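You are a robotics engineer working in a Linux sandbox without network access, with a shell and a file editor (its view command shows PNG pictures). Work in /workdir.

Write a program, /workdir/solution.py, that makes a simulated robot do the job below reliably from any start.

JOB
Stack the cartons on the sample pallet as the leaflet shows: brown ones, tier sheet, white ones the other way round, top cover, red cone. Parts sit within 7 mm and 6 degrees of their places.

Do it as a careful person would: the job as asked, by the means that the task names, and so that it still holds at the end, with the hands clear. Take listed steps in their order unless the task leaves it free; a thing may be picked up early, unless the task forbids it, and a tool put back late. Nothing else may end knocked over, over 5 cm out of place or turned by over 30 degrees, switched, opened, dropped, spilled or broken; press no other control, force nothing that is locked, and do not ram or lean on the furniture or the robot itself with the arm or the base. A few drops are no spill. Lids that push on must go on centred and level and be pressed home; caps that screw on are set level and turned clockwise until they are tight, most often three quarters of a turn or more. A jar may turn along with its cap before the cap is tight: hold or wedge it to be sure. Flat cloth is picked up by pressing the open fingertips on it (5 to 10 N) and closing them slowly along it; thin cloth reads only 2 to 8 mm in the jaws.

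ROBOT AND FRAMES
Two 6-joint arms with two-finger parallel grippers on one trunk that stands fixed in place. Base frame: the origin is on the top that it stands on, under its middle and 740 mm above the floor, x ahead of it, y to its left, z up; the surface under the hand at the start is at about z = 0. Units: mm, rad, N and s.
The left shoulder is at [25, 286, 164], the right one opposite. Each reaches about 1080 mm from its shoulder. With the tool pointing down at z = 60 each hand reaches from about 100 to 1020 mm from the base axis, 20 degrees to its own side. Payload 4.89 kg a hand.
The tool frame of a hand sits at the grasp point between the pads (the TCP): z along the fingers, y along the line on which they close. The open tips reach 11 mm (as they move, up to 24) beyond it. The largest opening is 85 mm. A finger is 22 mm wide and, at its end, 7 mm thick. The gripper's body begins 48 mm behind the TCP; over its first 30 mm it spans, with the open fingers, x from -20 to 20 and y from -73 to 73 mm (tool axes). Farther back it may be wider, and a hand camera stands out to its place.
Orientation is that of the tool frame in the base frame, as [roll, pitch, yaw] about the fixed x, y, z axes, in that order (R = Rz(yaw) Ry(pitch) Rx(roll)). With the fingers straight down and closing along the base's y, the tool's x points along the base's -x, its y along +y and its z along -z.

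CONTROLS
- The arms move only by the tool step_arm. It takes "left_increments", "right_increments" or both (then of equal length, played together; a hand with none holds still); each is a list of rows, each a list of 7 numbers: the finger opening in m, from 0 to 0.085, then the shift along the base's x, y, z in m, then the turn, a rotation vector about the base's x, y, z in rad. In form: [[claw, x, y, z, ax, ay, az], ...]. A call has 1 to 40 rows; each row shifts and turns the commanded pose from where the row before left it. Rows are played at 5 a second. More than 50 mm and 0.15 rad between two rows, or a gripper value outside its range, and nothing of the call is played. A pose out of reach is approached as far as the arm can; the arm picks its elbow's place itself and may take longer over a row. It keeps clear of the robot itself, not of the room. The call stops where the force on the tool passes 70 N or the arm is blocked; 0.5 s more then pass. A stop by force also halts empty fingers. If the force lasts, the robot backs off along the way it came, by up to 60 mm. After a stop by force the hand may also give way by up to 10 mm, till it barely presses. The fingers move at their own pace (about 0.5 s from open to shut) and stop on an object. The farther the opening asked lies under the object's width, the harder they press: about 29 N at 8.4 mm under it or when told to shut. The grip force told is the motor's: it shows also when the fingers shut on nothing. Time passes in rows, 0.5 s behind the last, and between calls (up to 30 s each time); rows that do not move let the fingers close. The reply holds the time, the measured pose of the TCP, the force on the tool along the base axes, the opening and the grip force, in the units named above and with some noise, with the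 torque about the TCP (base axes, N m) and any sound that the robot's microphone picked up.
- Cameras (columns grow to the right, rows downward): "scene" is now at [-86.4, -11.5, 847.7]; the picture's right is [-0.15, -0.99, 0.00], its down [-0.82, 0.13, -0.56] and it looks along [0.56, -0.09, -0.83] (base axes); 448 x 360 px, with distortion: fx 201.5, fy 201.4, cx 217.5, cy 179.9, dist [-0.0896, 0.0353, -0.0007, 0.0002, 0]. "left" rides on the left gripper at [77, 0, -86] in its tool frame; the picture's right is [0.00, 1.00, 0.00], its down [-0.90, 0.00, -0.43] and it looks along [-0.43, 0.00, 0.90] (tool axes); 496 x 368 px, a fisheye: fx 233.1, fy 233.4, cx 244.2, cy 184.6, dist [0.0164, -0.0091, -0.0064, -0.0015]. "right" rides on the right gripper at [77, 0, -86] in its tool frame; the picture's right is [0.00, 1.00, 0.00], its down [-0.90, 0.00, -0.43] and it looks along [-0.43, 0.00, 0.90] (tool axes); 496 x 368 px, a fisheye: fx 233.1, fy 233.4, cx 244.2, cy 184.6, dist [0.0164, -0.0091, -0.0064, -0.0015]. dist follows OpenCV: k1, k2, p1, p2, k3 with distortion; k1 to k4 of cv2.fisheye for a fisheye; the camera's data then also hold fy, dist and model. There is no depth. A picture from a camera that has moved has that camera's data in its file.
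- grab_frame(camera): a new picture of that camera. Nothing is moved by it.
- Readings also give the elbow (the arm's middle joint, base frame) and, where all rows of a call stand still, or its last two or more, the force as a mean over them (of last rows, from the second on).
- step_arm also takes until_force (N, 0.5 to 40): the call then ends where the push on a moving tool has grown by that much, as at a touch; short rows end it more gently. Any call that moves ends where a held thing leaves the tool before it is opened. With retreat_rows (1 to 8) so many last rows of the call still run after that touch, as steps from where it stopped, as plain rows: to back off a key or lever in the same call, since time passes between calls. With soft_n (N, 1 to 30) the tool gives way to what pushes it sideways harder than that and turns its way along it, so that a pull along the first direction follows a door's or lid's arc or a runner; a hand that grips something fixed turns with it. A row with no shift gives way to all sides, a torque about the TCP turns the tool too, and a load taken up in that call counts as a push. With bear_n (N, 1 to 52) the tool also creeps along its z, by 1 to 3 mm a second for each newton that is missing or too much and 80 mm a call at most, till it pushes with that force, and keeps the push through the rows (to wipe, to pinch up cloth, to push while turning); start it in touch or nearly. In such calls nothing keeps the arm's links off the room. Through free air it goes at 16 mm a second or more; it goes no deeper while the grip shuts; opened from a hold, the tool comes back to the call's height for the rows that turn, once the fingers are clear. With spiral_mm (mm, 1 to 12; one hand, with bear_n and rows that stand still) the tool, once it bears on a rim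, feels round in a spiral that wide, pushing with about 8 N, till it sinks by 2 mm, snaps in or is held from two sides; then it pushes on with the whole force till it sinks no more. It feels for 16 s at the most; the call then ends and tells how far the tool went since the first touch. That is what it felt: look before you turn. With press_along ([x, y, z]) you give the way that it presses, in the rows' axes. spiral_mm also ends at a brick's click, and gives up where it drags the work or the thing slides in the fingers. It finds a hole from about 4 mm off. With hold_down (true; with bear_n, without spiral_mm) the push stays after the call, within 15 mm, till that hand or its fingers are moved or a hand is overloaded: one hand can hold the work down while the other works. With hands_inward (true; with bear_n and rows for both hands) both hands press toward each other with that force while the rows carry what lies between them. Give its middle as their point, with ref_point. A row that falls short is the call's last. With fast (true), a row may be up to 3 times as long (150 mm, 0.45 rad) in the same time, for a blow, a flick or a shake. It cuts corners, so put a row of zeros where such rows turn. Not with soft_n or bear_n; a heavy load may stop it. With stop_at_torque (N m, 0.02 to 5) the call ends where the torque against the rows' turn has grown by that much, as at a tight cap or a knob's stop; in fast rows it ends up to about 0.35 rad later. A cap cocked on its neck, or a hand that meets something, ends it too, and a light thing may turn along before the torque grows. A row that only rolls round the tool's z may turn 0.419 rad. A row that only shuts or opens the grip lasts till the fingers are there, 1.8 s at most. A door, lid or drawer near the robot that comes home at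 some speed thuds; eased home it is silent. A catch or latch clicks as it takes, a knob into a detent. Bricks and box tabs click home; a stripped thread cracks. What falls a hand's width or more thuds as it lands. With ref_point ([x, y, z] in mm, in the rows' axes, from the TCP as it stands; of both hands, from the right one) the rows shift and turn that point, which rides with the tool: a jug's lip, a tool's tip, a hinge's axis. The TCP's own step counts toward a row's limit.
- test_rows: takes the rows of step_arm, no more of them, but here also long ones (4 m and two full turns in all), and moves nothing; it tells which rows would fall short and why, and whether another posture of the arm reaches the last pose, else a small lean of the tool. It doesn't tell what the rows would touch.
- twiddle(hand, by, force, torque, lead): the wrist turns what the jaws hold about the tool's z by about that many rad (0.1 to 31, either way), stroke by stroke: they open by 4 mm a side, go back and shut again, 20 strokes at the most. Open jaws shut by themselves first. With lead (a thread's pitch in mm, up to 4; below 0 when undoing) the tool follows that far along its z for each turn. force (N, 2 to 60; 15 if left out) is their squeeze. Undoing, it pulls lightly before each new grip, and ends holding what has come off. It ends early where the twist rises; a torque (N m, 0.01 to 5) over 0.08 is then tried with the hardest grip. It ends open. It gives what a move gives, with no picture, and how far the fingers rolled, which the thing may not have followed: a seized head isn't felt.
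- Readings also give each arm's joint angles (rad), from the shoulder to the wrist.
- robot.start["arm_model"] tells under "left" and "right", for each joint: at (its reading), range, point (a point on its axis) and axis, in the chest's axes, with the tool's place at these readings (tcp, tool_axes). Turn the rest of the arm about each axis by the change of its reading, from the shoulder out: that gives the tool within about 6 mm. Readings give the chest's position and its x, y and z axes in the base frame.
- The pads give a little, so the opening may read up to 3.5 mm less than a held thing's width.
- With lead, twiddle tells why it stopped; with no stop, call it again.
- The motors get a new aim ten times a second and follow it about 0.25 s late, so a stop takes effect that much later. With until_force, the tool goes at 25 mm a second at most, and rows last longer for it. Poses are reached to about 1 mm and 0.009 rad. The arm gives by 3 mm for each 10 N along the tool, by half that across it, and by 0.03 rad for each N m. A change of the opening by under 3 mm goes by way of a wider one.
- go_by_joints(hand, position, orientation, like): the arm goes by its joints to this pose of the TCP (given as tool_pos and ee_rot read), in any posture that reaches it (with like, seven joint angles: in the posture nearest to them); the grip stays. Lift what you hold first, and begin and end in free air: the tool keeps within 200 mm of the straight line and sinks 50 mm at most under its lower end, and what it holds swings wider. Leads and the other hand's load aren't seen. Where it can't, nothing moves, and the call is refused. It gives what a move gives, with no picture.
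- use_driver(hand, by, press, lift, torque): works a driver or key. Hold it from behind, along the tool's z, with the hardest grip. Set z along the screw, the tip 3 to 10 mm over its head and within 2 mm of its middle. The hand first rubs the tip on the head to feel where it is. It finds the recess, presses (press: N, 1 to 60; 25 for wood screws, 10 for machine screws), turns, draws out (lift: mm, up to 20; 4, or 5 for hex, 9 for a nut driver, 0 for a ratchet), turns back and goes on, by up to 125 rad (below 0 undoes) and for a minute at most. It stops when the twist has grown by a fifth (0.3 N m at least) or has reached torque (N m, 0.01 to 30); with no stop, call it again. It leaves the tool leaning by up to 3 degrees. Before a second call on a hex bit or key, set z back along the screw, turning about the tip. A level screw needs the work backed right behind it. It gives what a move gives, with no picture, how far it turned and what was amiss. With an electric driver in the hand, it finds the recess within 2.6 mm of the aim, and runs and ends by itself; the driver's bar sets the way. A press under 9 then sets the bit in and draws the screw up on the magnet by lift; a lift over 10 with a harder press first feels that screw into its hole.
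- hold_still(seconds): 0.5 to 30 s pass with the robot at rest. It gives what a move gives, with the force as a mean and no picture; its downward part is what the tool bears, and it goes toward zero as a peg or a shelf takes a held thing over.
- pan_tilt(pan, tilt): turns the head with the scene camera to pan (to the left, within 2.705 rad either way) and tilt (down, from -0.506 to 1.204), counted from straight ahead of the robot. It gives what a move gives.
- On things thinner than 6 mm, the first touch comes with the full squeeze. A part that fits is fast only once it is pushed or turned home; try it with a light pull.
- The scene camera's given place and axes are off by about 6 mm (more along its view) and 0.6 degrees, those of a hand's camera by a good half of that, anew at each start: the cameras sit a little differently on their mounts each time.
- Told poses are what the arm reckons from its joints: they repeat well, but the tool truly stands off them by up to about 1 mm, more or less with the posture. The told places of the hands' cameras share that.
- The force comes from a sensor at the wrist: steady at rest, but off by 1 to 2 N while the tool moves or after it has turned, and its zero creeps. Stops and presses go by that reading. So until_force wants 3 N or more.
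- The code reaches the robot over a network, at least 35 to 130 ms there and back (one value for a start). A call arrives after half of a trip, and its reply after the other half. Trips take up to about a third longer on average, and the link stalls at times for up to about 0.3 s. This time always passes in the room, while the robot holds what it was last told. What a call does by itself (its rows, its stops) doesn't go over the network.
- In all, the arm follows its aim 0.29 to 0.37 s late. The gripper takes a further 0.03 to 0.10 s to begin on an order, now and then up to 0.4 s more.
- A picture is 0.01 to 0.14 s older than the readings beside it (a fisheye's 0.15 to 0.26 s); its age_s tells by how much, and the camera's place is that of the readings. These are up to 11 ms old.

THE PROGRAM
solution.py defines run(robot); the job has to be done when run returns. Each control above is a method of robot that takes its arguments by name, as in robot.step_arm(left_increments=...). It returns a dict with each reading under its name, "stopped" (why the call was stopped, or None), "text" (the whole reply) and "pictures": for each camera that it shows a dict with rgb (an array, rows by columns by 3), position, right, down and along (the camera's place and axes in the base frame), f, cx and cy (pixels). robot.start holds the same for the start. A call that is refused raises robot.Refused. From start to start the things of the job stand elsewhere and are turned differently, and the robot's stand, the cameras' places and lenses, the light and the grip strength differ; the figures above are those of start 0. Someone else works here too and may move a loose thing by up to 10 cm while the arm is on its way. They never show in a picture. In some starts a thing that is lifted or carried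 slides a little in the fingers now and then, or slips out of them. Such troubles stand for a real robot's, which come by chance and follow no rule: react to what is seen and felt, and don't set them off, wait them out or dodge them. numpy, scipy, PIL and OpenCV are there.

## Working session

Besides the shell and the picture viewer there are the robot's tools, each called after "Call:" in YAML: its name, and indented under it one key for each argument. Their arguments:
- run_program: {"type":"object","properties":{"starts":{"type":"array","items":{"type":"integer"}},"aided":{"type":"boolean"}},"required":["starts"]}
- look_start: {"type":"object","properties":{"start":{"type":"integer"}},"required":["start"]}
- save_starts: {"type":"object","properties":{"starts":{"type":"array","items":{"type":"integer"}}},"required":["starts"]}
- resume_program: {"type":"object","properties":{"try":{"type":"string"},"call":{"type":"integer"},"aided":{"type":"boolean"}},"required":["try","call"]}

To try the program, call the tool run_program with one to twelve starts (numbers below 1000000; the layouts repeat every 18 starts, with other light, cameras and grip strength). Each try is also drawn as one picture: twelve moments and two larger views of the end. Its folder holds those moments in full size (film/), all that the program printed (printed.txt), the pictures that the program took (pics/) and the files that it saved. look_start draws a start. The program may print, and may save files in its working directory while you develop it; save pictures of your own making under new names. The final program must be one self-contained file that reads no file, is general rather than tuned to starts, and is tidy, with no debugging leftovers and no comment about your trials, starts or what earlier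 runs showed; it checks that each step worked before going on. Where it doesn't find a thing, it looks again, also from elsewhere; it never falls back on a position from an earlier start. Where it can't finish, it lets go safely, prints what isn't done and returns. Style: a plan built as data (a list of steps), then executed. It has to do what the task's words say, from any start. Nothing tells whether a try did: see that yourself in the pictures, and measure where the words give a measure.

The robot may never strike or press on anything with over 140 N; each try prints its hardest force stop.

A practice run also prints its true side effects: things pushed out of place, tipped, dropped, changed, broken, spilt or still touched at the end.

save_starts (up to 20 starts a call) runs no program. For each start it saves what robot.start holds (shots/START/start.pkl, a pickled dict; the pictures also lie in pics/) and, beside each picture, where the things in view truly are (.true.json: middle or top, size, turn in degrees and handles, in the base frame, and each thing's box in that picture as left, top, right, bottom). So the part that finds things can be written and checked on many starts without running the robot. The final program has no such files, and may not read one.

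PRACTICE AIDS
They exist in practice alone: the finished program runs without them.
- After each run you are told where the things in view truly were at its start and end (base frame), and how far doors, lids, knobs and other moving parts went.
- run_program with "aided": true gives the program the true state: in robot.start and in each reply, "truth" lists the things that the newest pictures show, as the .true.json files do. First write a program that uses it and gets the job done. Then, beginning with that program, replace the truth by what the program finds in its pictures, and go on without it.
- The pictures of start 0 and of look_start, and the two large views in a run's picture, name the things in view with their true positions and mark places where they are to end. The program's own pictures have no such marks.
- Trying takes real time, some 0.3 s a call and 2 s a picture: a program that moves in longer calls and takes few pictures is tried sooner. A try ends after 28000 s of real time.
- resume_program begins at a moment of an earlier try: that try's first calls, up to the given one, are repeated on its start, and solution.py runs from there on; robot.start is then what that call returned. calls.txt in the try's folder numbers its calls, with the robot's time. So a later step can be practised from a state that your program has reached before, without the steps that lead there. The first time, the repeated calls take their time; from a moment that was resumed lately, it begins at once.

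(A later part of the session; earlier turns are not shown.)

```bash
cd /workdir; ls; ls dev; wc -l dev/core.py; sed -n 1,420p dev/core.py
```

```text
dev
pics
runs
shots
solution.py
start0
aided.py
c1.py
cam.py
cast.py
col.py
core.py
core_v1.py
core_v2.py
data.py
draw.py
drop.py
drops.pkl
ed.py
fake.py
head.py
kin.py
leaf0.png
leaf1.png
leaf2.png
leaf3.png
leaf4.png
leaf5.png
leaf6.png
leafall.py
m0.png
m1.png
m2.png
mont.py
mounts.pkl
park.py
r0.pkl
r1.pkl
rep.sh
rep2.sh
s0_left.png
s0_right.png
s0_scene.png
s1.py
s2.py
s3.py
s4.py
s5.py
show.py
slip.py
t.png
t1.py
t2.py
t3.py
t3b.py
t4.py
t5.py
t6.py
t7.py
t8.py
t9.py
tail.py
top.py
vis.py
998 dev/core.py
"""Stacks the sample pallet: brown cartons, tier sheet, white cartons, top cover and red cone.

Things are found by laying models of their edges over the pictures of the hand cameras. The leaflet stands
within the sweep of the right arm, so the left hand holds it aside while that arm works and then sets it back.

Lengths are in mm, angles in rad. A pose is a 4 x 4 matrix in the base frame. A thing's frame lies in the
middle of its top, the leaflet's under its foot. A hand's frame is the tool frame turned so that z points
from the fingers to the wrist.
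"""

from dataclasses import dataclass, field, replace
from itertools import permutations

import cv2
import numpy as np
from numpy.linalg import inv, norm
from scipy.optimize import least_squares
from scipy.spatial.transform import Rotation

PI = np.pi


class Upset(Exception):
    """A step did not go as planned."""


# ------------------------------------------------------------------------------------------------ geometry

def frame(x=0.0, y=0.0, z=0.0, yaw=0.0, roll=0.0, pitch=0.0):
    """A pose, or a stack of poses where the arguments are arrays."""
    values = np.stack(np.broadcast_arrays(x, y, z, yaw, roll, pitch), -1)
    pose = np.tile(np.eye(4), values.shape[:-1] + (1, 1))
    pose[..., :3, :3] = Rotation.from_euler("ZXY", values[..., 3:]).as_matrix()
    pose[..., :3, 3] = values[..., :3]
    return pose


def transform(pose, points):
    return points @ np.swapaxes(pose[..., :3, :3], -1, -2) + pose[..., None, :3, 3]


def at_height(pose, z):
    return frame(z=z - pose[2, 3]) @ pose


def yaw_of(pose):
    return np.arctan2(-pose[0, 1], pose[1, 1])


def tilt_of(pose):
    return np.arccos(np.clip(pose[..., 2, 2], -1, 1))


def wrap(angle, period=2 * PI):
    return (angle + period / 2) % period - period / 2


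def distance(a, b):
    return norm(a[..., :3, 3] - b[..., :3, 3], axis=-1)


def grid(*axes):
    """Every combination of the given values, one to a row."""
    return np.stack(np.meshgrid(*axes, indexing="ij"), -1).reshape(-1, len(axes)).astype(float)


def around(reach, step):
    count = round(reach / step)
    return step * np.arange(-count, count + 1)


def frames(x=0, y=0, z=0, yaw=0, roll=0, pitch=0):
    """The poses for every combination of the given values."""
    turns, places = frame(0, 0, 0, *grid(yaw, roll, pitch).T), grid(x, y, z)
    poses = np.tile(turns, (len(places), 1, 1, 1))
    poses[..., :3, 3] = places[:, None]
    return poses.reshape(-1, 4, 4)


# ------------------------------------------------------------------------------------------------ the things

SQUARE = np.array([[1, 1, 0], [-1, 1, 0], [-1, -1, 0], [1, -1, 0]]) / 2
CONE_TAPER = 32 / 70

# A sample of an edge holds its point, its direction, the way off its face, a point that has the face's colour,
# the normal of the face, and the normal of a face that must be turned away for the edge to stand out.
POINT, ALONG, OUTWARD, INSIDE, FRONT, BEHIND = range(6)

# Ranges of redness and yellowness, counted from the colour of the mat.
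KRAFT, KRAFT_TAPE = (0.1, 0.6, -0.01, 0.5), (0.1, 0.6, 0.16, 0.5)
PALE, PALE_TAPE = (0.05, 0.33, -0.4, -0.02), (0.05, 0.36, -0.15, 0.17)
RED, MAT = (0.55, 3, -0.4, 0.3), (-0.1, 0.1, -0.12, 0.12)


@dataclass(frozen=True)
class Grip:
    height: float  # of the TCP over the thing's top
    opening: float  # of the fingers on their way in and out
    width: float  # of the thing between the pads
    closing: float  # the opening asked for to hold it; jaws that are told to shut would squash a carton
    lean: float = 0  # of the hand about the line on which it closes

    def hold(self):
        """The thing's pose in the hand."""
        return inv(frame(z=self.height, pitch=self.lean))


@dataclass(eq=False)
class Shape:
    name: str
    size: tuple
    symmetry: float  # the turn after which it looks the same
    edges: list
    spots: dict  # points on it, by their colour
    grip: Grip = None
    detail: list = field(default_factory=list)  # edges that show only from close by or from the side
    toppled: list = field(default_factory=list)  # its shapes when it lies with another face up
    foot: float = None  # of a toppled shape: the direction in which to tip it toward standing

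    def __post_init__(self):
        self.edges = np.array(self.edges)

    def in_full(self):
        return replace(self, edges=[*self.edges, *self.detail], detail=[])

    def corners(self):
        top = SQUARE * self.size
        return np.r_[top, top - [0, 0, self.size[2]]]

    def may_lie(self, face, foot, size, spots, grip):
        """Enters a way in which the thing may come to lie: with the face that has this pose on top."""
        edges = self.in_full().edges
        edges[:, [POINT, INSIDE]] -= face[:3, 3]
        self.toppled.append(Shape(self.name, size, 2 * PI, edges @ face[:3, :3], spots, grip, foot=foot))


def face_normal(corners):
    normal = np.cross(corners[1] - corners[0], corners[2] - corners[1])
    return normal / norm(normal)


def outline(corners, sides=range(4), hole=False, inset=4, inside=None, behind=None):
    """Samples along the rim of a face whose corners run anticlockwise."""
    front = face_normal(corners)
    back = -front if behind is None else face_normal(behind)
    samples = []
    for side in sides:
        a, b = corners[side], corners[(side + 1) % 4]
        along = (b - a) / norm(b - a)
        outward = np.cross(along, front) * (-1 if hole else 1)
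        for point in np.linspace(a + inset * along, b - inset * along, int(np.clip(norm(b - a) / 5, 7, 16))):
            samples.append([point, along, outward, point - 5 * outward if inside is None else inside, front, back])
    return samples


def rectangle(length, width, pose=frame(), **options):
    return outline(transform(pose, SQUARE * [length, width, 0]), **options)


def carton(name, card, tape, label):
    """A carton with a label on each side and a tape that runs along its top and a little way down its ends."""
    rim, bottom = frame(z=-0.6), frame(z=-55, roll=PI)
    end, side = frame(55, 0, -27.5, pitch=PI / 2), frame(0, -25, -27.5, roll=PI / 2)
    top = rectangle(110, 49.7, rim) + rectangle(110, 23.3, sides=(0, 2)) + rectangle(110, 23.3, rim, sides=(1, 3))
    walls = rectangle(110, 49.7, bottom)
    for half in frames(yaw=[0, PI]):
        walls += rectangle(54, 48, half @ end, sides=(0, 2, 3))
        walls += rectangle(19.5, 23.3, half @ end @ frame(-17.75), sides=(0, 2, 3))
        walls += rectangle(110, 54.5, half @ side) + rectangle(*label, half @ side @ frame(23), hole=True)
    plain, grip = grid([0, -40, 40], [-18, 18], 0), Grip(-9, 64, 50, 44.5)
    shape = Shape(name, (110, 50, 55), PI, top, {tape: grid([0, -42, 42], [-4, 4], 0), card: plain}, grip, walls)
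    unprinted = np.r_[grid([-10, -28, -46], 0, 0), grid([-45, 0, 45], [-23, 23], 0)]
    shape.may_lie(side, -PI / 2, (110, 55, 50), {card: unprinted}, Grip(-9, 69, 55, 49.5))
    shape.may_lie(end, 0, (55, 50, 110), {card: grid([0, -20, 20], [-19, 19], 0)}, grip)
    shape.may_lie(bottom, PI / 2, (110, 50, 55), {card: np.r_[plain / 4, plain]}, grip)
    return shape


def panel(name, side, height, colour):
    """A square board that is held by the bridge between its two finger holes."""
    holes = rectangle(34, 26, frame(y=21), hole=True) + rectangle(34, 26, frame(y=-21), hole=True)
    spots = {colour: grid([0, -70, 70], [0, -70, 70], 0)}
    return Shape(name, (side, side, height), PI, rectangle(side, side) + holes, spots, Grip(7, 28, 16, 10))


def cone():
    """A blunt pyramid. Its faces look alike, so only its silhouette counts."""
    top, foot, tip = SQUARE * 22, SQUARE * 54 - [0, 0, 70], np.array([0, 0, -6])
    faces = [top, foot[::-1], *(np.array([foot[k - 1], foot[k], top[k], top[k - 1]]) for k in range(4))]
    edges = []
    for face, behind in permutations(faces, 2):
        shared = (face[:, None] == behind).all(2).any(1)
        edges += outline(face, np.flatnonzero(shared & np.roll(shared, -1)), inside=tip, behind=behind)
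    spots = grid([0, -6, 6], [0, -6, 6], 0)
    shape = Shape("red cone", (54, 54, 70), PI / 2, edges, {RED: spots}, Grip(-3, 60, 33, 26))
    flank = frame(z=-45, pitch=PI / 2 + np.arctan(CONE_TAPER / 2)) @ frame(z=22)
    spots = transform(inv(flank), spots + 2 * tip)
    shape.may_lie(flank, 0, (80, 54, 43), {RED: spots}, Grip(-16, 72, 48, 40, lean=-0.3))
    return shape


def pallet():
    edges = rectangle(176, 176, inset=40)
    for gap in frames(x=[-54.75, -18.25, 18.25, 54.75]):
        edges += rectangle(6.5, 176, gap, sides=(1, 3), hole=True)
    return Shape("pallet", (176, 176, 36), PI, edges, {KRAFT: grid([0, -70, 70], [0, -70, 70], 0)})


def leaflet():
    """A page that leans back on a stand. Its frame is at the foot, so its height counts as negative."""
    page = frame(22.3, 0, 133.5, pitch=PI / 3)
    margins = transform(page, grid([140, 10, -140], [0, -200, 200, -105, 105], 0))
    return Shape("leaflet", (193, 420, -265), 2 * PI, rectangle(300, 420, page), {PALE: margins}, Grip(256, 60, 3, 0))


BROWN, WHITE = carton("brown carton", KRAFT, KRAFT_TAPE, (51, 37)), carton("white carton", PALE, PALE_TAPE, (32, 30))
SHEET, COVER = panel("tier sheet", 166, 4, PALE), panel("top cover", 176, 23, KRAFT)
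CONE, PALLET, LEAFLET = cone(), pallet(), leaflet()
BARE_MAT = Shape("bare mat", (220, 220, 0), PI / 2, [], {MAT: grid(around(110, 10), around(110, 10), 0)})


def hand_parts(opening):
    """The corners of the pads, the finger links and the palm, in the hand's frame."""
    half, tip = opening / 2, -24 + 13 * (opening / 85) ** 3
    pad = grid([-11, 11], [half, half + 10], [tip, tip + 45])
    links = np.r_[grid([-16, 16], [half, half + 34], tip + 46), grid([-20, 20], [6, 70], 85)]
    return [pad, links, pad * [1, -1, 1], links * [1, -1, 1], grid([-30, 30], [-40, 40], [66, 85])]


# ------------------------------------------------------------------------------------------------ seeing

# How freely a fit may change x, y, z, yaw, roll and pitch.
LEVEL = np.array([20, 20, 0, 0.2, 0, 0])
FREE = np.array([20, 20, 10, 0.2, 0.1, 0.1])
HELD = np.array([10, 1, 10, 0.01, 0.01, 0.2])
MOUNT = np.array([4, 4, 6, 0.008, 0.008, 0.008])

RANDOM = np.random.default_rng(0)


@dataclass(eq=False)
class Sighting:
    shape: Shape
    pose: np.ndarray
    support: float = 0  # the share of its edges that the picture shows
    evidence: float = -np.inf  # edges shown, less a penalty for those that are missing

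    def middle(self):
        return self.pose @ frame(z=-self.shape.size[2] / 2)

    def contains(self, points, margin=0):
        return (np.abs(transform(inv(self.middle()), points)) < np.abs(self.shape.size) / 2 + margin).all(-1)


def difference(a, b, level):
    """How much two colours differ at a level of light; hue counts for more than brightness."""
    return norm((a - b) / (level + 600) @ np.float32([[0, 1, 0], [0.5, -1, 1], [0, 0, -1]]), axis=-1)


class View:
    """A hand camera's picture, with the means to lay shapes over it."""

    def __init__(self, picture, hand, opening, mount):
        self.told = np.eye(4)
        self.told[:3] = np.array([picture[key] for key in ("right", "down", "along", "position")]).T
        self.pose, self.hand = self.told @ mount, hand
        self.focal = np.array([picture["f"], picture["fy"]])
        self.centre = np.array([picture["cx"], picture["cy"]])
        self.lens = np.r_[1, picture["dist"]][::-1]
        self.light = cv2.GaussianBlur(np.float32(picture["rgb"]) ** 2, (0, 0), 0.7)
        self.hue = self.hues(np.sqrt(self.light))
        self.clear = np.zeros(self.light.shape[:2], np.uint8)
        cv2.fillConvexPoly(self.clear, cv2.convexHull(cv2.findNonZero(np.uint8(self.light[..., 1] > 1600))), 1)
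        for part in hand_parts(opening):
            self.hide(transform(hand, part))
        self.clear = cv2.erode(self.clear, np.ones((5, 5)), borderValue=0)

    @staticmethod
    def hues(rgb):
        """Redness and yellowness relative to the green mat, which cancels the camera's colour cast."""
        r, g, b = np.moveaxis(np.log(rgb + 8), 2, 0)
        hue = np.dstack([r - g, g - b])
        lit = hue[rgb[..., 1] > 70]
        greenest = np.argsort(lit[:, 0] - 0.7 * np.minimum(lit[:, 1], 0.2))[:len(lit) // 6]
        hue -= np.median(lit[greenest], 0)
        glare = rgb[..., 0] > 248
        hue[glare, 0] = np.maximum(hue[glare, 0], 0.2)
        return hue

    def hide(self, points):
        """Leaves out of account the part of the picture that these points span."""
        cv2.fillConvexPoly(self.clear, cv2.convexHull(np.int32(self.project(points))), 0)

    def project(self, points):
        local = (points - self.pose[:3, 3]) @ self.pose[:3, :3]
        radius = np.hypot(local[..., 0], local[..., 1]) + 1e-9
        angle = np.arctan2(radius, local[..., 2])
        scale = angle * np.polyval(self.lens, np.minimum(angle, 1.3) ** 2) / radius
        return local[..., :2] * scale[..., None] * self.focal + self.centre

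    def at(self, image, points):
        pixels = np.clip(self.project(points) + 0.5, 0, np.array(image.shape[1::-1]) - 1).astype(int)
        return image[pixels[..., 1], pixels[..., 0]]

    def colour_match(self, shape, poses, spots=slice(None)):
        """The share of the shape's spots that have their colour; hidden ones count in part."""
        hits = []
        for (red0, red1, yellow0, yellow1), points in shape.spots.items():
            right = np.where(self.clear, cv2.inRange(self.hue, (red0, yellow0), (red1, yellow1)) > 0, 0.6)
            hits.append(self.at(right, transform(poses, points[spots])))
        return np.concatenate(hits, -1).mean(-1)

    def facing(self, shape, poses):
        """Which of the shape's edges stand out from this side."""
        eye = np.einsum("...i,...ij->...j", self.pose[:3, 3] - poses[..., :3, 3], poses[..., :3, :3])
        front, behind = (eye @ normal.T - (shape.edges[:, POINT] * normal).sum(1) > 0.03 * norm(eye, axis=-1)[..., None]
                         for normal in (shape.edges[:, FRONT], shape.edges[:, BEHIND]))
        return front & ~behind

    def contrast(self, shape, poses, probe):
        """For each pose, how much more than by chance the picture changes across the shape's edges."""
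        facing = self.facing(shape, poses)
        used = facing.any(0)
        points, outward = shape.edges[used, POINT], shape.edges[used, OUTWARD]
        light = np.where(self.clear[..., None], self.light, np.nan)
        inner, outer = (self.at(light, transform(poses, points + way * outward)) for way in (-probe, probe))
        change = np.tanh(difference(inner, outer, (inner + outer) / 2) / 0.3) - 0.35
        return np.nansum(change * facing[:, used], 1) / len(used)

    def find_edges(self, shape, pose, reach):
        """For each visible edge sample: its point, its pixel, its normal in the picture, and how far along
        that normal the picture has an edge (nan where it has none within reach pixels)."""
        visible = self.facing(shape, pose) & (self.at(self.clear, transform(pose, shape.edges[:, POINT])) > 0)
        edges = shape.edges[visible]
        points = edges[:, POINT]
        pixel, ahead, off, inside = (self.project(transform(pose, p)) for p in
                                     (points, points + edges[:, ALONG], points + edges[:, OUTWARD], edges[:, INSIDE]))
        along = (ahead - pixel) / norm(ahead - pixel, axis=1, keepdims=True)
        normal = along[:, ::-1] * [1, -1]
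        normal *= np.sign((normal * (off - pixel)).sum(1, keepdims=True))
        if not visible.any():
            return points, pixel, normal, np.zeros(0)
        steps = around(reach + 2, 0.25)
        line = pixel[:, None] + steps[:, None] * normal[:, None]
        line[:, 0] = np.where(norm(pixel - inside, axis=1, keepdims=True) > 3, inside, pixel - 3 * normal)
        profile = np.mean([cv2.remap(self.light, np.float32(line + way * along[:, None]), None, cv2.INTER_LINEAR)
                           for way in (-1.5, 0, 1.5)], 0)
        change = difference(profile[:, :1], profile, profile.mean(1, keepdims=True))
        rise = cv2.GaussianBlur(change[:, 9:-1] - change[:, 1:-9], (7, 1), 2)
        rise, steps, peak = rise[:, 1:-1], steps[6:-6], rise[:, 1:-1] >= np.maximum(rise[:, :-2], rise[:, 2:])
        merit = np.tanh(rise / 0.2) * np.exp(-0.5 * (steps / reach) ** 2) * (peak & (rise > 0.05))
        return points, pixel, normal, np.where(merit.any(1), steps[merit.argmax(1)], np.nan)

    def judge(self, shape, pose):
        """How well the picture bears out that the shape has this pose."""
        if self.colour_match(shape, pose) < 0.62:
            return Sighting(shape, pose)
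        offsets = self.find_edges(shape, pose, 1.5)[3]
        hits = np.nansum(np.exp(-(offsets / 1.3) ** 2))
        expected = max(len(offsets), 0.6 * self.facing(shape, pose).sum(), 1)
        return Sighting(shape, pose, hits / expected, hits - 0.4 * len(offsets))

    def sightings(self, shape, poses, step, count, slack=LEVEL):
        """Fits the most promising of the poses, which lie about a step apart."""
        poses = poses[self.colour_match(shape, poses, slice(1)) > 0.55]
        poses = poses[self.colour_match(shape, poses) > 0.7]
        batches = np.array_split(poses, len(poses) // 2000 + 1)
        merit = np.concatenate([self.contrast(shape, batch, 0.8 * step) for batch in batches])
        corners = shape.corners()[:4:1 if shape.symmetry < PI else 2]
        found = []
        while len(found) < count and merit.max(initial=0) > 0:
            guess = poses[merit.argmax()]
            found.append(self.judge(shape, fit(shape, [guess], [self], slack)))
            swing = norm(transform(poses, corners[:1]) - transform(guess, corners), axis=2).min(1)
            merit[np.maximum(swing / 2, distance(poses, guess)) < 2.2 * step] = 0
        return found

    def best(self, shape, poses, step, slack=LEVEL):
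        """The best sighting among the poses; one without support if there is none."""
        found = [Sighting(shape, poses[len(poses) // 2]), *self.sightings(shape, poses, step, 4, slack)]
        return max(found, key=lambda sighting: sighting.evidence)

    def locate(self, shape, guess, reach):
        """Looks for a level thing near a pose."""
        return self.best(shape, guess @ frames(around(reach, 2), around(reach, 2), 0, around(0.15, 0.03)), 2)

    def search(self, shape, height):
        """Looks all round under the hand for level things whose top is at a height."""
        below = frame(*self.hand[:2, 3], height)
        poses = below @ frames(around(280, 5), around(280, 5), 0, np.arange(0, shape.symmetry, 10 / shape.size[0]))
        return self.sightings(shape, poses[distance(poses, below) <= 280], 5, 8)


def fit(shape, guesses, views, slack):
    """Draws a shape onto the edges in the views, from a guess at its pose in each of them.

    With six more slacks, the camera's mount is fitted too, and the views are corrected for it.
    """
    pose = guesses[0]

    def apply(state):
        if len(slack) > 6:
            for view in views:
                view.pose = view.told @ frame(*(state * slack)[6:])
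        return pose @ frame(*(state * slack)[:6])

    def misfit(state, matches):
        moved, errors = apply(state), [0.3 * state]
        for view, (points, pixel, normal, offsets) in zip(views, matches):
            shifts = ((view.project(transform(moved, points)) - pixel) * normal).sum(1)
            errors.append(np.nan_to_num(shifts - offsets))
        return np.concatenate(errors)

    best = np.zeros(len(slack))
    for reach in (4, 3, 2, 1.5):
        matches = [view.find_edges(shape, guess, reach) for view, guess in zip(views, guesses)]
        best = least_squares(misfit, best, args=(matches,), loss="cauchy", f_scale=reach / 3, max_nfev=len(slack) + 2).x
        guesses = [apply(best)] * len(views)
    return guesses[0]
```

```bash
cd /workdir; sed -n 420,800p dev/core.py
```

```text
def triangulate(shape, spot, views, scope=(220, 220, 160, PI, 0.7, 0.7)):
    """Looks round a spot for things at any height and tilt: scattered poses climb toward what all views bear out."""
    sketch = replace(shape, edges=shape.edges[::len(shape.edges) // 100 + 1])

    def colour(poses, spots=slice(None)):
        return np.mean([view.colour_match(shape, poses, spots) for view in views], 0)

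    def merit(poses, step):
        contrast = np.mean([view.contrast(sketch, poses, 0.8 * step) for view in views], 0)
        return (contrast + 0.4 * colour(poses)) * (tilt_of(poses) < 0.85)

    scatter = RANDOM.uniform([-1, -1, 0, -1, -1, -1], 1, (800000, 6)) * scope
    scatter[:, [2, 4, 5]] *= np.sqrt(RANDOM.random((len(scatter), 3)))
    poses = frame(*spot[:2, 3], max(shape.size[2], 0)) @ frame(*scatter.T)
    poses = poses[colour(poses, slice(1)) > 0.62]
    poses = poses[colour(poses) > 0.68][:30000]
    if len(poses) == 0:
        return []
    poses = poses[np.argsort(-merit(poses, 10))]
    best_of_patch = np.unique(poses[:, :2, 3] // 12, axis=0, return_index=True)[1]
    poses = poses[np.sort(best_of_patch)[:250]]
    stride = np.r_[0.6, 0.6, 0.5, np.array([1.2, 2, 1.5]) / norm(shape.size)]
    for step in (9, 8, 7, 6, 5, 4, 3, 2.5):
        jolts = np.r_[np.zeros((1, 6)), RANDOM.normal(0, step * stride, (30, 6))]
        trials = poses[:, None] @ frame(*jolts.T)
        merits = merit(trials.reshape(-1, 4, 4), step).reshape(len(poses), -1)
        poses, merits = trials[np.arange(len(poses)), merits.argmax(1)], merits.max(1)
    found = []
    corners = transform(poses, shape.corners())
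    while len(found) < 16 and merits.max() > 0:
        best = merits.argmax()
        for guess in poses[best] @ frames(yaw=np.arange(0, shape.symmetry, PI)):
            pose = fit(shape, [guess] * len(views), views, FREE)
            verdicts = [view.judge(shape, pose) for view in views]
            found.append(Sighting(shape, pose, np.mean([verdict.support for verdict in verdicts])))
            merits[norm(corners - transform(guess, shape.corners()), axis=2).max(1) < 20] = 0
    return found


# ------------------------------------------------------------------------------------------------ moving

RIGHT_REST = frame(230, -262, 520, -0.5, 0, -0.2)


class Arm:
    def __init__(self, robot, side, way_out, lookouts):
        self.robot, self.side = robot, side
        self.way_out = way_out  # poses that lead from over the work to the arm's rest
        self.lookouts = lookouts  # poses from which its camera sees its part of the table
        self.base = np.add(robot.start["arm_model"][side]["point"][0], robot.start["chest position"])[:2]
        self.mount = frame()
        self.calibrated = False
        self.claw = 85
        self.read(robot.start)

    def read(self, reply):
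        self.pose = frame(*reply[f"{self.side}_tool_pos"])
        self.pose[:3, :3] = Rotation.from_euler("xyz", reply[f"{self.side}_ee_rot"]).as_matrix() * [-1, 1, -1]
        self.opening = reply[f"{self.side}_opening"]

    def holds(self):
        return self.opening > self.claw + 1.5

    def reaches(self, pose):
        """Whether the arm can work at a pose, clear of the right hand at rest or of the leaflet held aside."""
        x, y = pose[:2, 3] - self.base
        clear = norm((pose - RIGHT_REST)[:2, 3]) > 190 if self.side == "left" else y < x
        return clear and np.hypot(x, y) < 830

    def bearing(self, pose):
        """The yaw of the hand at a place when the wrist is in the middle of its range."""
        x, y = pose[:2, 3] - self.base
        return np.arctan2(y, x) + np.sign(self.base[1]) * np.arcsin(min(1, 134 / np.hypot(x, y)))

    def facing(self, pose, symmetry):
        """Of the poses that look like this one, that which needs the least turn of the wrist."""
        turn = yaw_of(pose) - self.bearing(pose)
        return pose @ frame(yaw=wrap(turn, symmetry) - turn)

    def coordinates(self, pose):
        yaw, roll, pitch = Rotation.from_matrix(pose[:3, :3]).as_euler("ZXY")
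        return np.r_[pose[:3, 3], self.bearing(pose) + wrap(yaw - self.bearing(pose)), roll, pitch]

    def play(self, poses, pace, **options):
        """Takes the hand through the poses in straight lines and lets it settle; tells why it stopped, if it did."""
        path = [self.pose]
        for pose in poses:
            start, end = self.coordinates(path[-1]), self.coordinates(pose)
            count = int(max(norm((end - start)[:3]) / pace, np.abs(end - start)[3:].sum() / 0.14)) + 1
            path += list(frame(*np.linspace(start, end, count + 1)[1:].T))
        path = np.array(path + 2 * path[-1:])
        turns = Rotation.from_matrix((path[1:] @ inv(path[:-1]))[:, :3, :3]).as_rotvec()
        rows = np.c_[np.full(len(turns), self.claw / 1000), np.diff(path[:, :3, 3], axis=0) / 1000, turns].tolist()
        for first in range(0, len(rows), 40):
            reply = self.robot.step_arm(**{f"{self.side}_increments": rows[first:first + 40]}, **options)
            self.read(reply)
            if reply["stopped"]:
                return reply["stopped"]
        return None

    def move(self, *poses, claw=None, pace=40):
        if claw is not None:
            self.claw = claw
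        stopped = self.play(poses, pace)
        if stopped or (poses and distance(self.pose, poses[-1]) > 15):
            raise Upset(stopped or f"the {self.side} hand does not get to its goal")

    def rise(self, height, claw=None):
        self.move(at_height(self.pose, max(height, self.pose[2, 3])), claw=claw, pace=25)

    def feel(self, pose, force):
        """Goes slowly toward a pose; tells whether the hand touched something on the way."""
        return bool(self.play([pose], 40, until_force=force))

    def let_go(self, claw, retreat):
        """Opens the fingers and draws them straight back."""
        self.move(claw=claw)
        self.move(self.pose @ frame(z=retreat), pace=20)

    def look(self, *poses, **options):
        self.move(*poses, **options)
        picture = self.robot.grab_frame(camera=self.side)["pictures"][self.side]
        return View(picture, self.pose, self.opening, self.mount)


class LeafletKeeper:
    """Lets the left hand hold the leaflet out of the way by its top edge."""

    HANDLE = frame(-54, 0, 264, -PI / 2, PI / 6) @ frame(z=-8, pitch=-0.45)
    DOORWAY = frame(380, 100, 360, -1.2)
    ASIDE = frame(200, 30)
    FORWARD = 16  # keeps the stand from catching on the base of the right arm

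    def __init__(self, arm):
        self.arm = arm
        self.pose = None  # where it was last seen or taken
        self.home = None
        self.away = False  # whether it has yet to be set back
        self.in_hand = False
        self.lift = 58

    def find(self):
        poses = frames(np.arange(100, 360, 5), np.arange(-450, 150, 5), 0, around(0.4, 0.025))
        views = []
        for lookout in frames([420, 490], [-150, -250, -20], 330, pitch=0.35):
            views.append(self.arm.look(lookout, claw=85))
            found = [views[-1].best(LEAFLET, poses, 5)]
            if len(views) > 2:
                found += triangulate(LEAFLET, frame(230, -150), views[-3:], (110, 280, 60, 0.5, 0.2, 0.5))
            seen = max(found, key=lambda seen: seen.support)
            if seen.support > 0.8 - 0.04 * len(views):
                self.pose = seen.pose
                return
        raise Upset("the leaflet is not to be seen")

    def grasp(self):
        handle = self.pose @ self.HANDLE
        self.away = self.in_hand = True
        self.arm.move(self.DOORWAY, handle @ frame(z=90), claw=LEAFLET.grip.opening)
        self.arm.feel(handle, 8)
        self.arm.move(claw=LEAFLET.grip.closing)
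        if not self.arm.holds():
            raise Upset("the fingers missed the leaflet")
        self.arm.move(*frame(self.FORWARD, 0, [2, self.lift]) @ self.arm.pose, pace=20)

    def let_go(self):
        self.arm.let_go(LEAFLET.grip.opening, 90)
        self.arm.move(self.DOORWAY)
        self.in_hand = False

    def hold_aside(self, things):
        """Lifts the leaflet high enough to pass over the things in its way and takes it aside."""
        self.find()
        if self.home is None:
            self.home = self.pose
        way = Sighting(LEAFLET, frame(*np.linspace([*self.home[:3, 3], yaw_of(self.home)], [*self.ASIDE[:3, 3], 0]).T))
        for thing in things:
            if way.contains(transform(thing.pose, thing.shape.corners()), 15).any():
                self.lift = max(self.lift, thing.pose[2, 3] + 35)
        self.grasp()
        self.pose = frame(z=self.lift) @ self.ASIDE
        self.arm.move(self.pose @ self.HANDLE, pace=20)

    def set_back(self):
        self.arm.move()
        for regrasp in (False, True, True):
            if regrasp:
                self.grasp()
            if self.arm.holds():
                self.arm.move(frame(self.FORWARD, 0, self.lift) @ self.home @ self.HANDLE, pace=20)
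                self.arm.feel(frame(self.FORWARD, 0, -2) @ self.home @ self.HANDLE, 6)
            if self.in_hand:
                self.let_go()
            self.find()
            if distance(self.pose, self.home) < 35 and abs(yaw_of(self.pose) - yaw_of(self.home)) < 0.25:
                self.away = False
                return
        raise Upset("the leaflet is not back in its place")


# ------------------------------------------------------------------------------------------------ the job

HEADROOM = 38  # under a carried thing: enough for it to slide down in the fingers on the way
TIPPING = 1.0  # the lean of the hand at which a toppled thing falls onto its next face
MAX_ATTEMPTS = 12
SLIDES = frames(around(18, 1.5), 0, np.arange(-24, 5, 2), pitch=around(0.48, 0.04))


@dataclass(eq=False)
class Step:
    """Put a thing of this shape at this place on the pallet."""

    name: str
    shape: Shape
    place: np.ndarray  # of the thing's top, in the frame of the pallet
    neighbour: "Step" = None  # the step whose carton lies alongside
    attempts: int = 0
    laid: bool = False  # whether the thing has been set down there
    done: bool = False  # whether it has been seen to sit right


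def make_plan(gap=3.5):
    """Two pinwheels of opposite hand. Each is laid so that only its last carton has a neighbour alongside."""
    along, across = (50 + gap) / 2, (110 + gap) / 2

    def tier(shape, hand, height):
        places = frames(yaw=hand * PI / 2 * np.arange(1, 5)) @ frame(-along, hand * across, height)
        steps = [Step(f"{shape.name} {number}", shape, place) for number, place in enumerate(places, 1)]
        for step, following in zip(steps, steps[1:] + steps[:1]):
            step.neighbour = following
        return steps

    return [*tier(BROWN, -1, 55),
            Step(SHEET.name, SHEET, frame(z=59)),
            *tier(WHITE, 1, 114),
            Step(COVER.name, COVER, frame(z=117)),
            Step(CONE.name, CONE, frame(z=187))]


class Stacker:
    """Carries out a plan with one arm at a time."""

    def __init__(self, robot, plan):
        self.plan = plan
        self.left = Arm(robot, "left", [frame(380, 400, 330)], frames(510, [320, 50, -200], 360))
        self.right = Arm(robot, "right", [frame(410, -245, 390), RIGHT_REST], frames(510, [-300, -560], 360))
        self.arm = self.left
        self.leaflet = LeafletKeeper(self.left)
        self.deck = None  # the pose of the pallet
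        self.loose = []  # sightings of the things that are still to be stacked
        self.way_back = None  # the pose in which the hand can set down what it holds

    # ---- keeping track of things

    def stack_height(self):
        return PALLET.size[2] + max((step.place[2, 3] for step in self.plan if step.laid), default=0)

    def stacked(self):
        return [Sighting(step.shape, self.deck @ step.place) for step in self.plan if step.done]

    def note(self, sightings):
        """Updates the loose things: keeps the newest and best sighting of each spot, unless its thing is stacked."""
        known = self.stacked()
        count = len(known)
        for seen in sorted(sightings, key=lambda seen: (seen.evidence, seen.support), reverse=True) + self.loose:
            alike = [other for other in known if other.shape.name == seen.shape.name]
            if all(distance(other.middle(), seen.middle()) > 42 for other in alike):
                known.append(seen)
        self.loose = known[count:]

    def hide_leaflet(self, views):
        """Its drawings must not be taken for the things themselves."""
        for view in views:
            view.hide(transform(self.leaflet.pose, LEAFLET.edges[:, POINT]))

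    def calibrate(self, shape, height, views):
        """Finds a flat thing and, by viewing it from several sides, how the camera really sits on the hand."""
        arm = self.arm
        seen = max((seen for view in views for seen in view.search(shape, height)),
                   key=lambda seen: seen.evidence, default=Sighting(shape, None))
        if seen.support < 0.5:
            raise Upset(f"the {shape.name} is not to be seen")
        close = [arm.look(frame(*seen.pose[:2, 3], z, arm.bearing(seen.pose) + turn) @ frame(ahead))
                 for turn, ahead, z in ((-1.6, 40, 170), (0, 0, 260), (1.6, 40, 170))]
        guess = close[1].locate(shape, seen.pose, 80).pose
        apparent = {view: view.locate(shape, guess, 24) for view in close + views}
        usable = [view for view in apparent if view in close or apparent[view].support > 0.4]
        pose = fit(shape, [apparent[view].pose for view in usable], usable, np.r_[LEVEL, MOUNT])
        if min(view.judge(shape, pose).support for view in close) < 0.7:
            raise Upset(f"the views of the {shape.name} disagree")
        arm.mount = inv(close[0].told) @ close[0].pose
        for view in views:
            view.pose = view.told @ arm.mount
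        return pose

    def survey(self):
        """Searches the working arm's part of the table for all that is still to be stacked."""
        arm = self.arm
        arm.rise(self.stack_height() + 60, claw=85)
        views = [arm.look(lookout) for lookout in arm.lookouts]
        if not arm.calibrated and arm is self.left:
            deck = self.calibrate(PALLET, 36, views)
            self.deck = deck @ frame(yaw=wrap(yaw_of(deck), PI) - yaw_of(deck))
            self.leaflet.find()
        elif not arm.calibrated:
            self.calibrate(SHEET, 22, views)
        arm.calibrated = True
        self.hide_leaflet(views)
        found = [seen for shape in {step.shape for step in self.plan if not step.done} for view in views
                 for seen in view.search(shape, 22 if shape is SHEET else shape.size[2])]
        self.note([seen for seen in found if seen.support > (0.5 if seen.shape is CONE else 0.68)
                   and distance(seen.pose, self.deck) > 110 and seen.pose[0, 3] > 240])

    def scrutinise(self, shape, spot):
        """Looks round a spot from three sides for things of a shape, however they may lie."""
        arm = self.arm
        over = frame(np.clip(spot[0, 3], 450, 620), spot[1, 3], max(self.stack_height() + 140, 250))
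        arm.rise(self.stack_height() + 80, claw=85)
        views = [arm.look(over @ frame(yaw=arm.bearing(over) + turn) @ frame(-20)) for turn in (-1.6, 0, 1.6)]
        self.hide_leaflet(views)
        found = [seen for form in (shape.in_full(), *shape.toppled) for seen in triangulate(form, over, views)]
        self.note([seen for seen in found if seen.support > 0.6])

    def inspect(self, shape):
        """Looks at what has been laid of a tier; a thing that is out of place counts as loose again."""
        laid = [step for step in self.plan if step.shape is shape and step.laid]
        arm = self.arm
        height = self.stack_height()
        arm.rise(height + 45)
        view = arm.look(frame(*self.deck[:2, 3], height + 100, yaw_of(arm.pose)), claw=85)
        for step in laid:
            place, tolerance = self.deck @ step.place, min(3.5 + step.attempts / 2, 6)
            seen = view.locate(shape, place, 40)
            turn = np.degrees(wrap(yaw_of(seen.pose) - yaw_of(place), shape.symmetry))
            step.done = seen.support > 0.5 and distance(seen.pose, place) < tolerance and abs(turn) < tolerance - 1
        if all(step.done for step in laid):
            self.note([])
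        else:
            self.scrutinise(shape, self.deck)

    def clearing(self, thing):
        """Finds a bare patch of the mat; returns the pose in which to set a thing down there, tipped if toppled."""
        arm, shape = self.arm, thing.shape
        views = [arm.look(lookout, claw=85) for lookout in arm.lookouts]
        spots = frames(np.arange(420, 600, 20), arm.base[1] + around(300, 20))
        bareness = np.max([view.colour_match(BARE_MAT, spots) for view in views], 0)
        pose = spots[np.argmax(bareness - distance(spots, thing.pose) / 50000)]
        pose = pose @ frame(yaw=arm.bearing(pose))
        if shape.foot is None:
            return at_height(pose, shape.size[2])
        pose = pose @ frame(-30, pitch=TIPPING - shape.grip.lean) @ frame(yaw=-shape.foot)
        return at_height(pose, -transform(pose, shape.edges[:, POINT])[:, 2].min())

    # ---- sharing the work between the arms

    def engage(self, arm):
        """Makes room for an arm to work."""
        if arm is self.left:
            if self.arm is self.right:
                self.retire()
            if self.leaflet.away:
                self.leaflet.set_back()
        elif self.arm is self.left:
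            self.left.rise(260)
            self.leaflet.hold_aside(self.loose)
            self.arm = arm
            arm.move(arm.way_out[0])

    def retire(self):
        self.arm.rise(max(self.stack_height() + 60, 200))
        self.arm.move(*self.arm.way_out)
        self.arm = self.left

    def choose(self, shape):
        """The loose thing of a shape that lies uppermost or nearest to the pallet, with its arm made ready."""

        def within_reach(arm):
            return [seen for seen in self.loose if seen.shape.name == shape.name and arm.reaches(seen.pose)]
```

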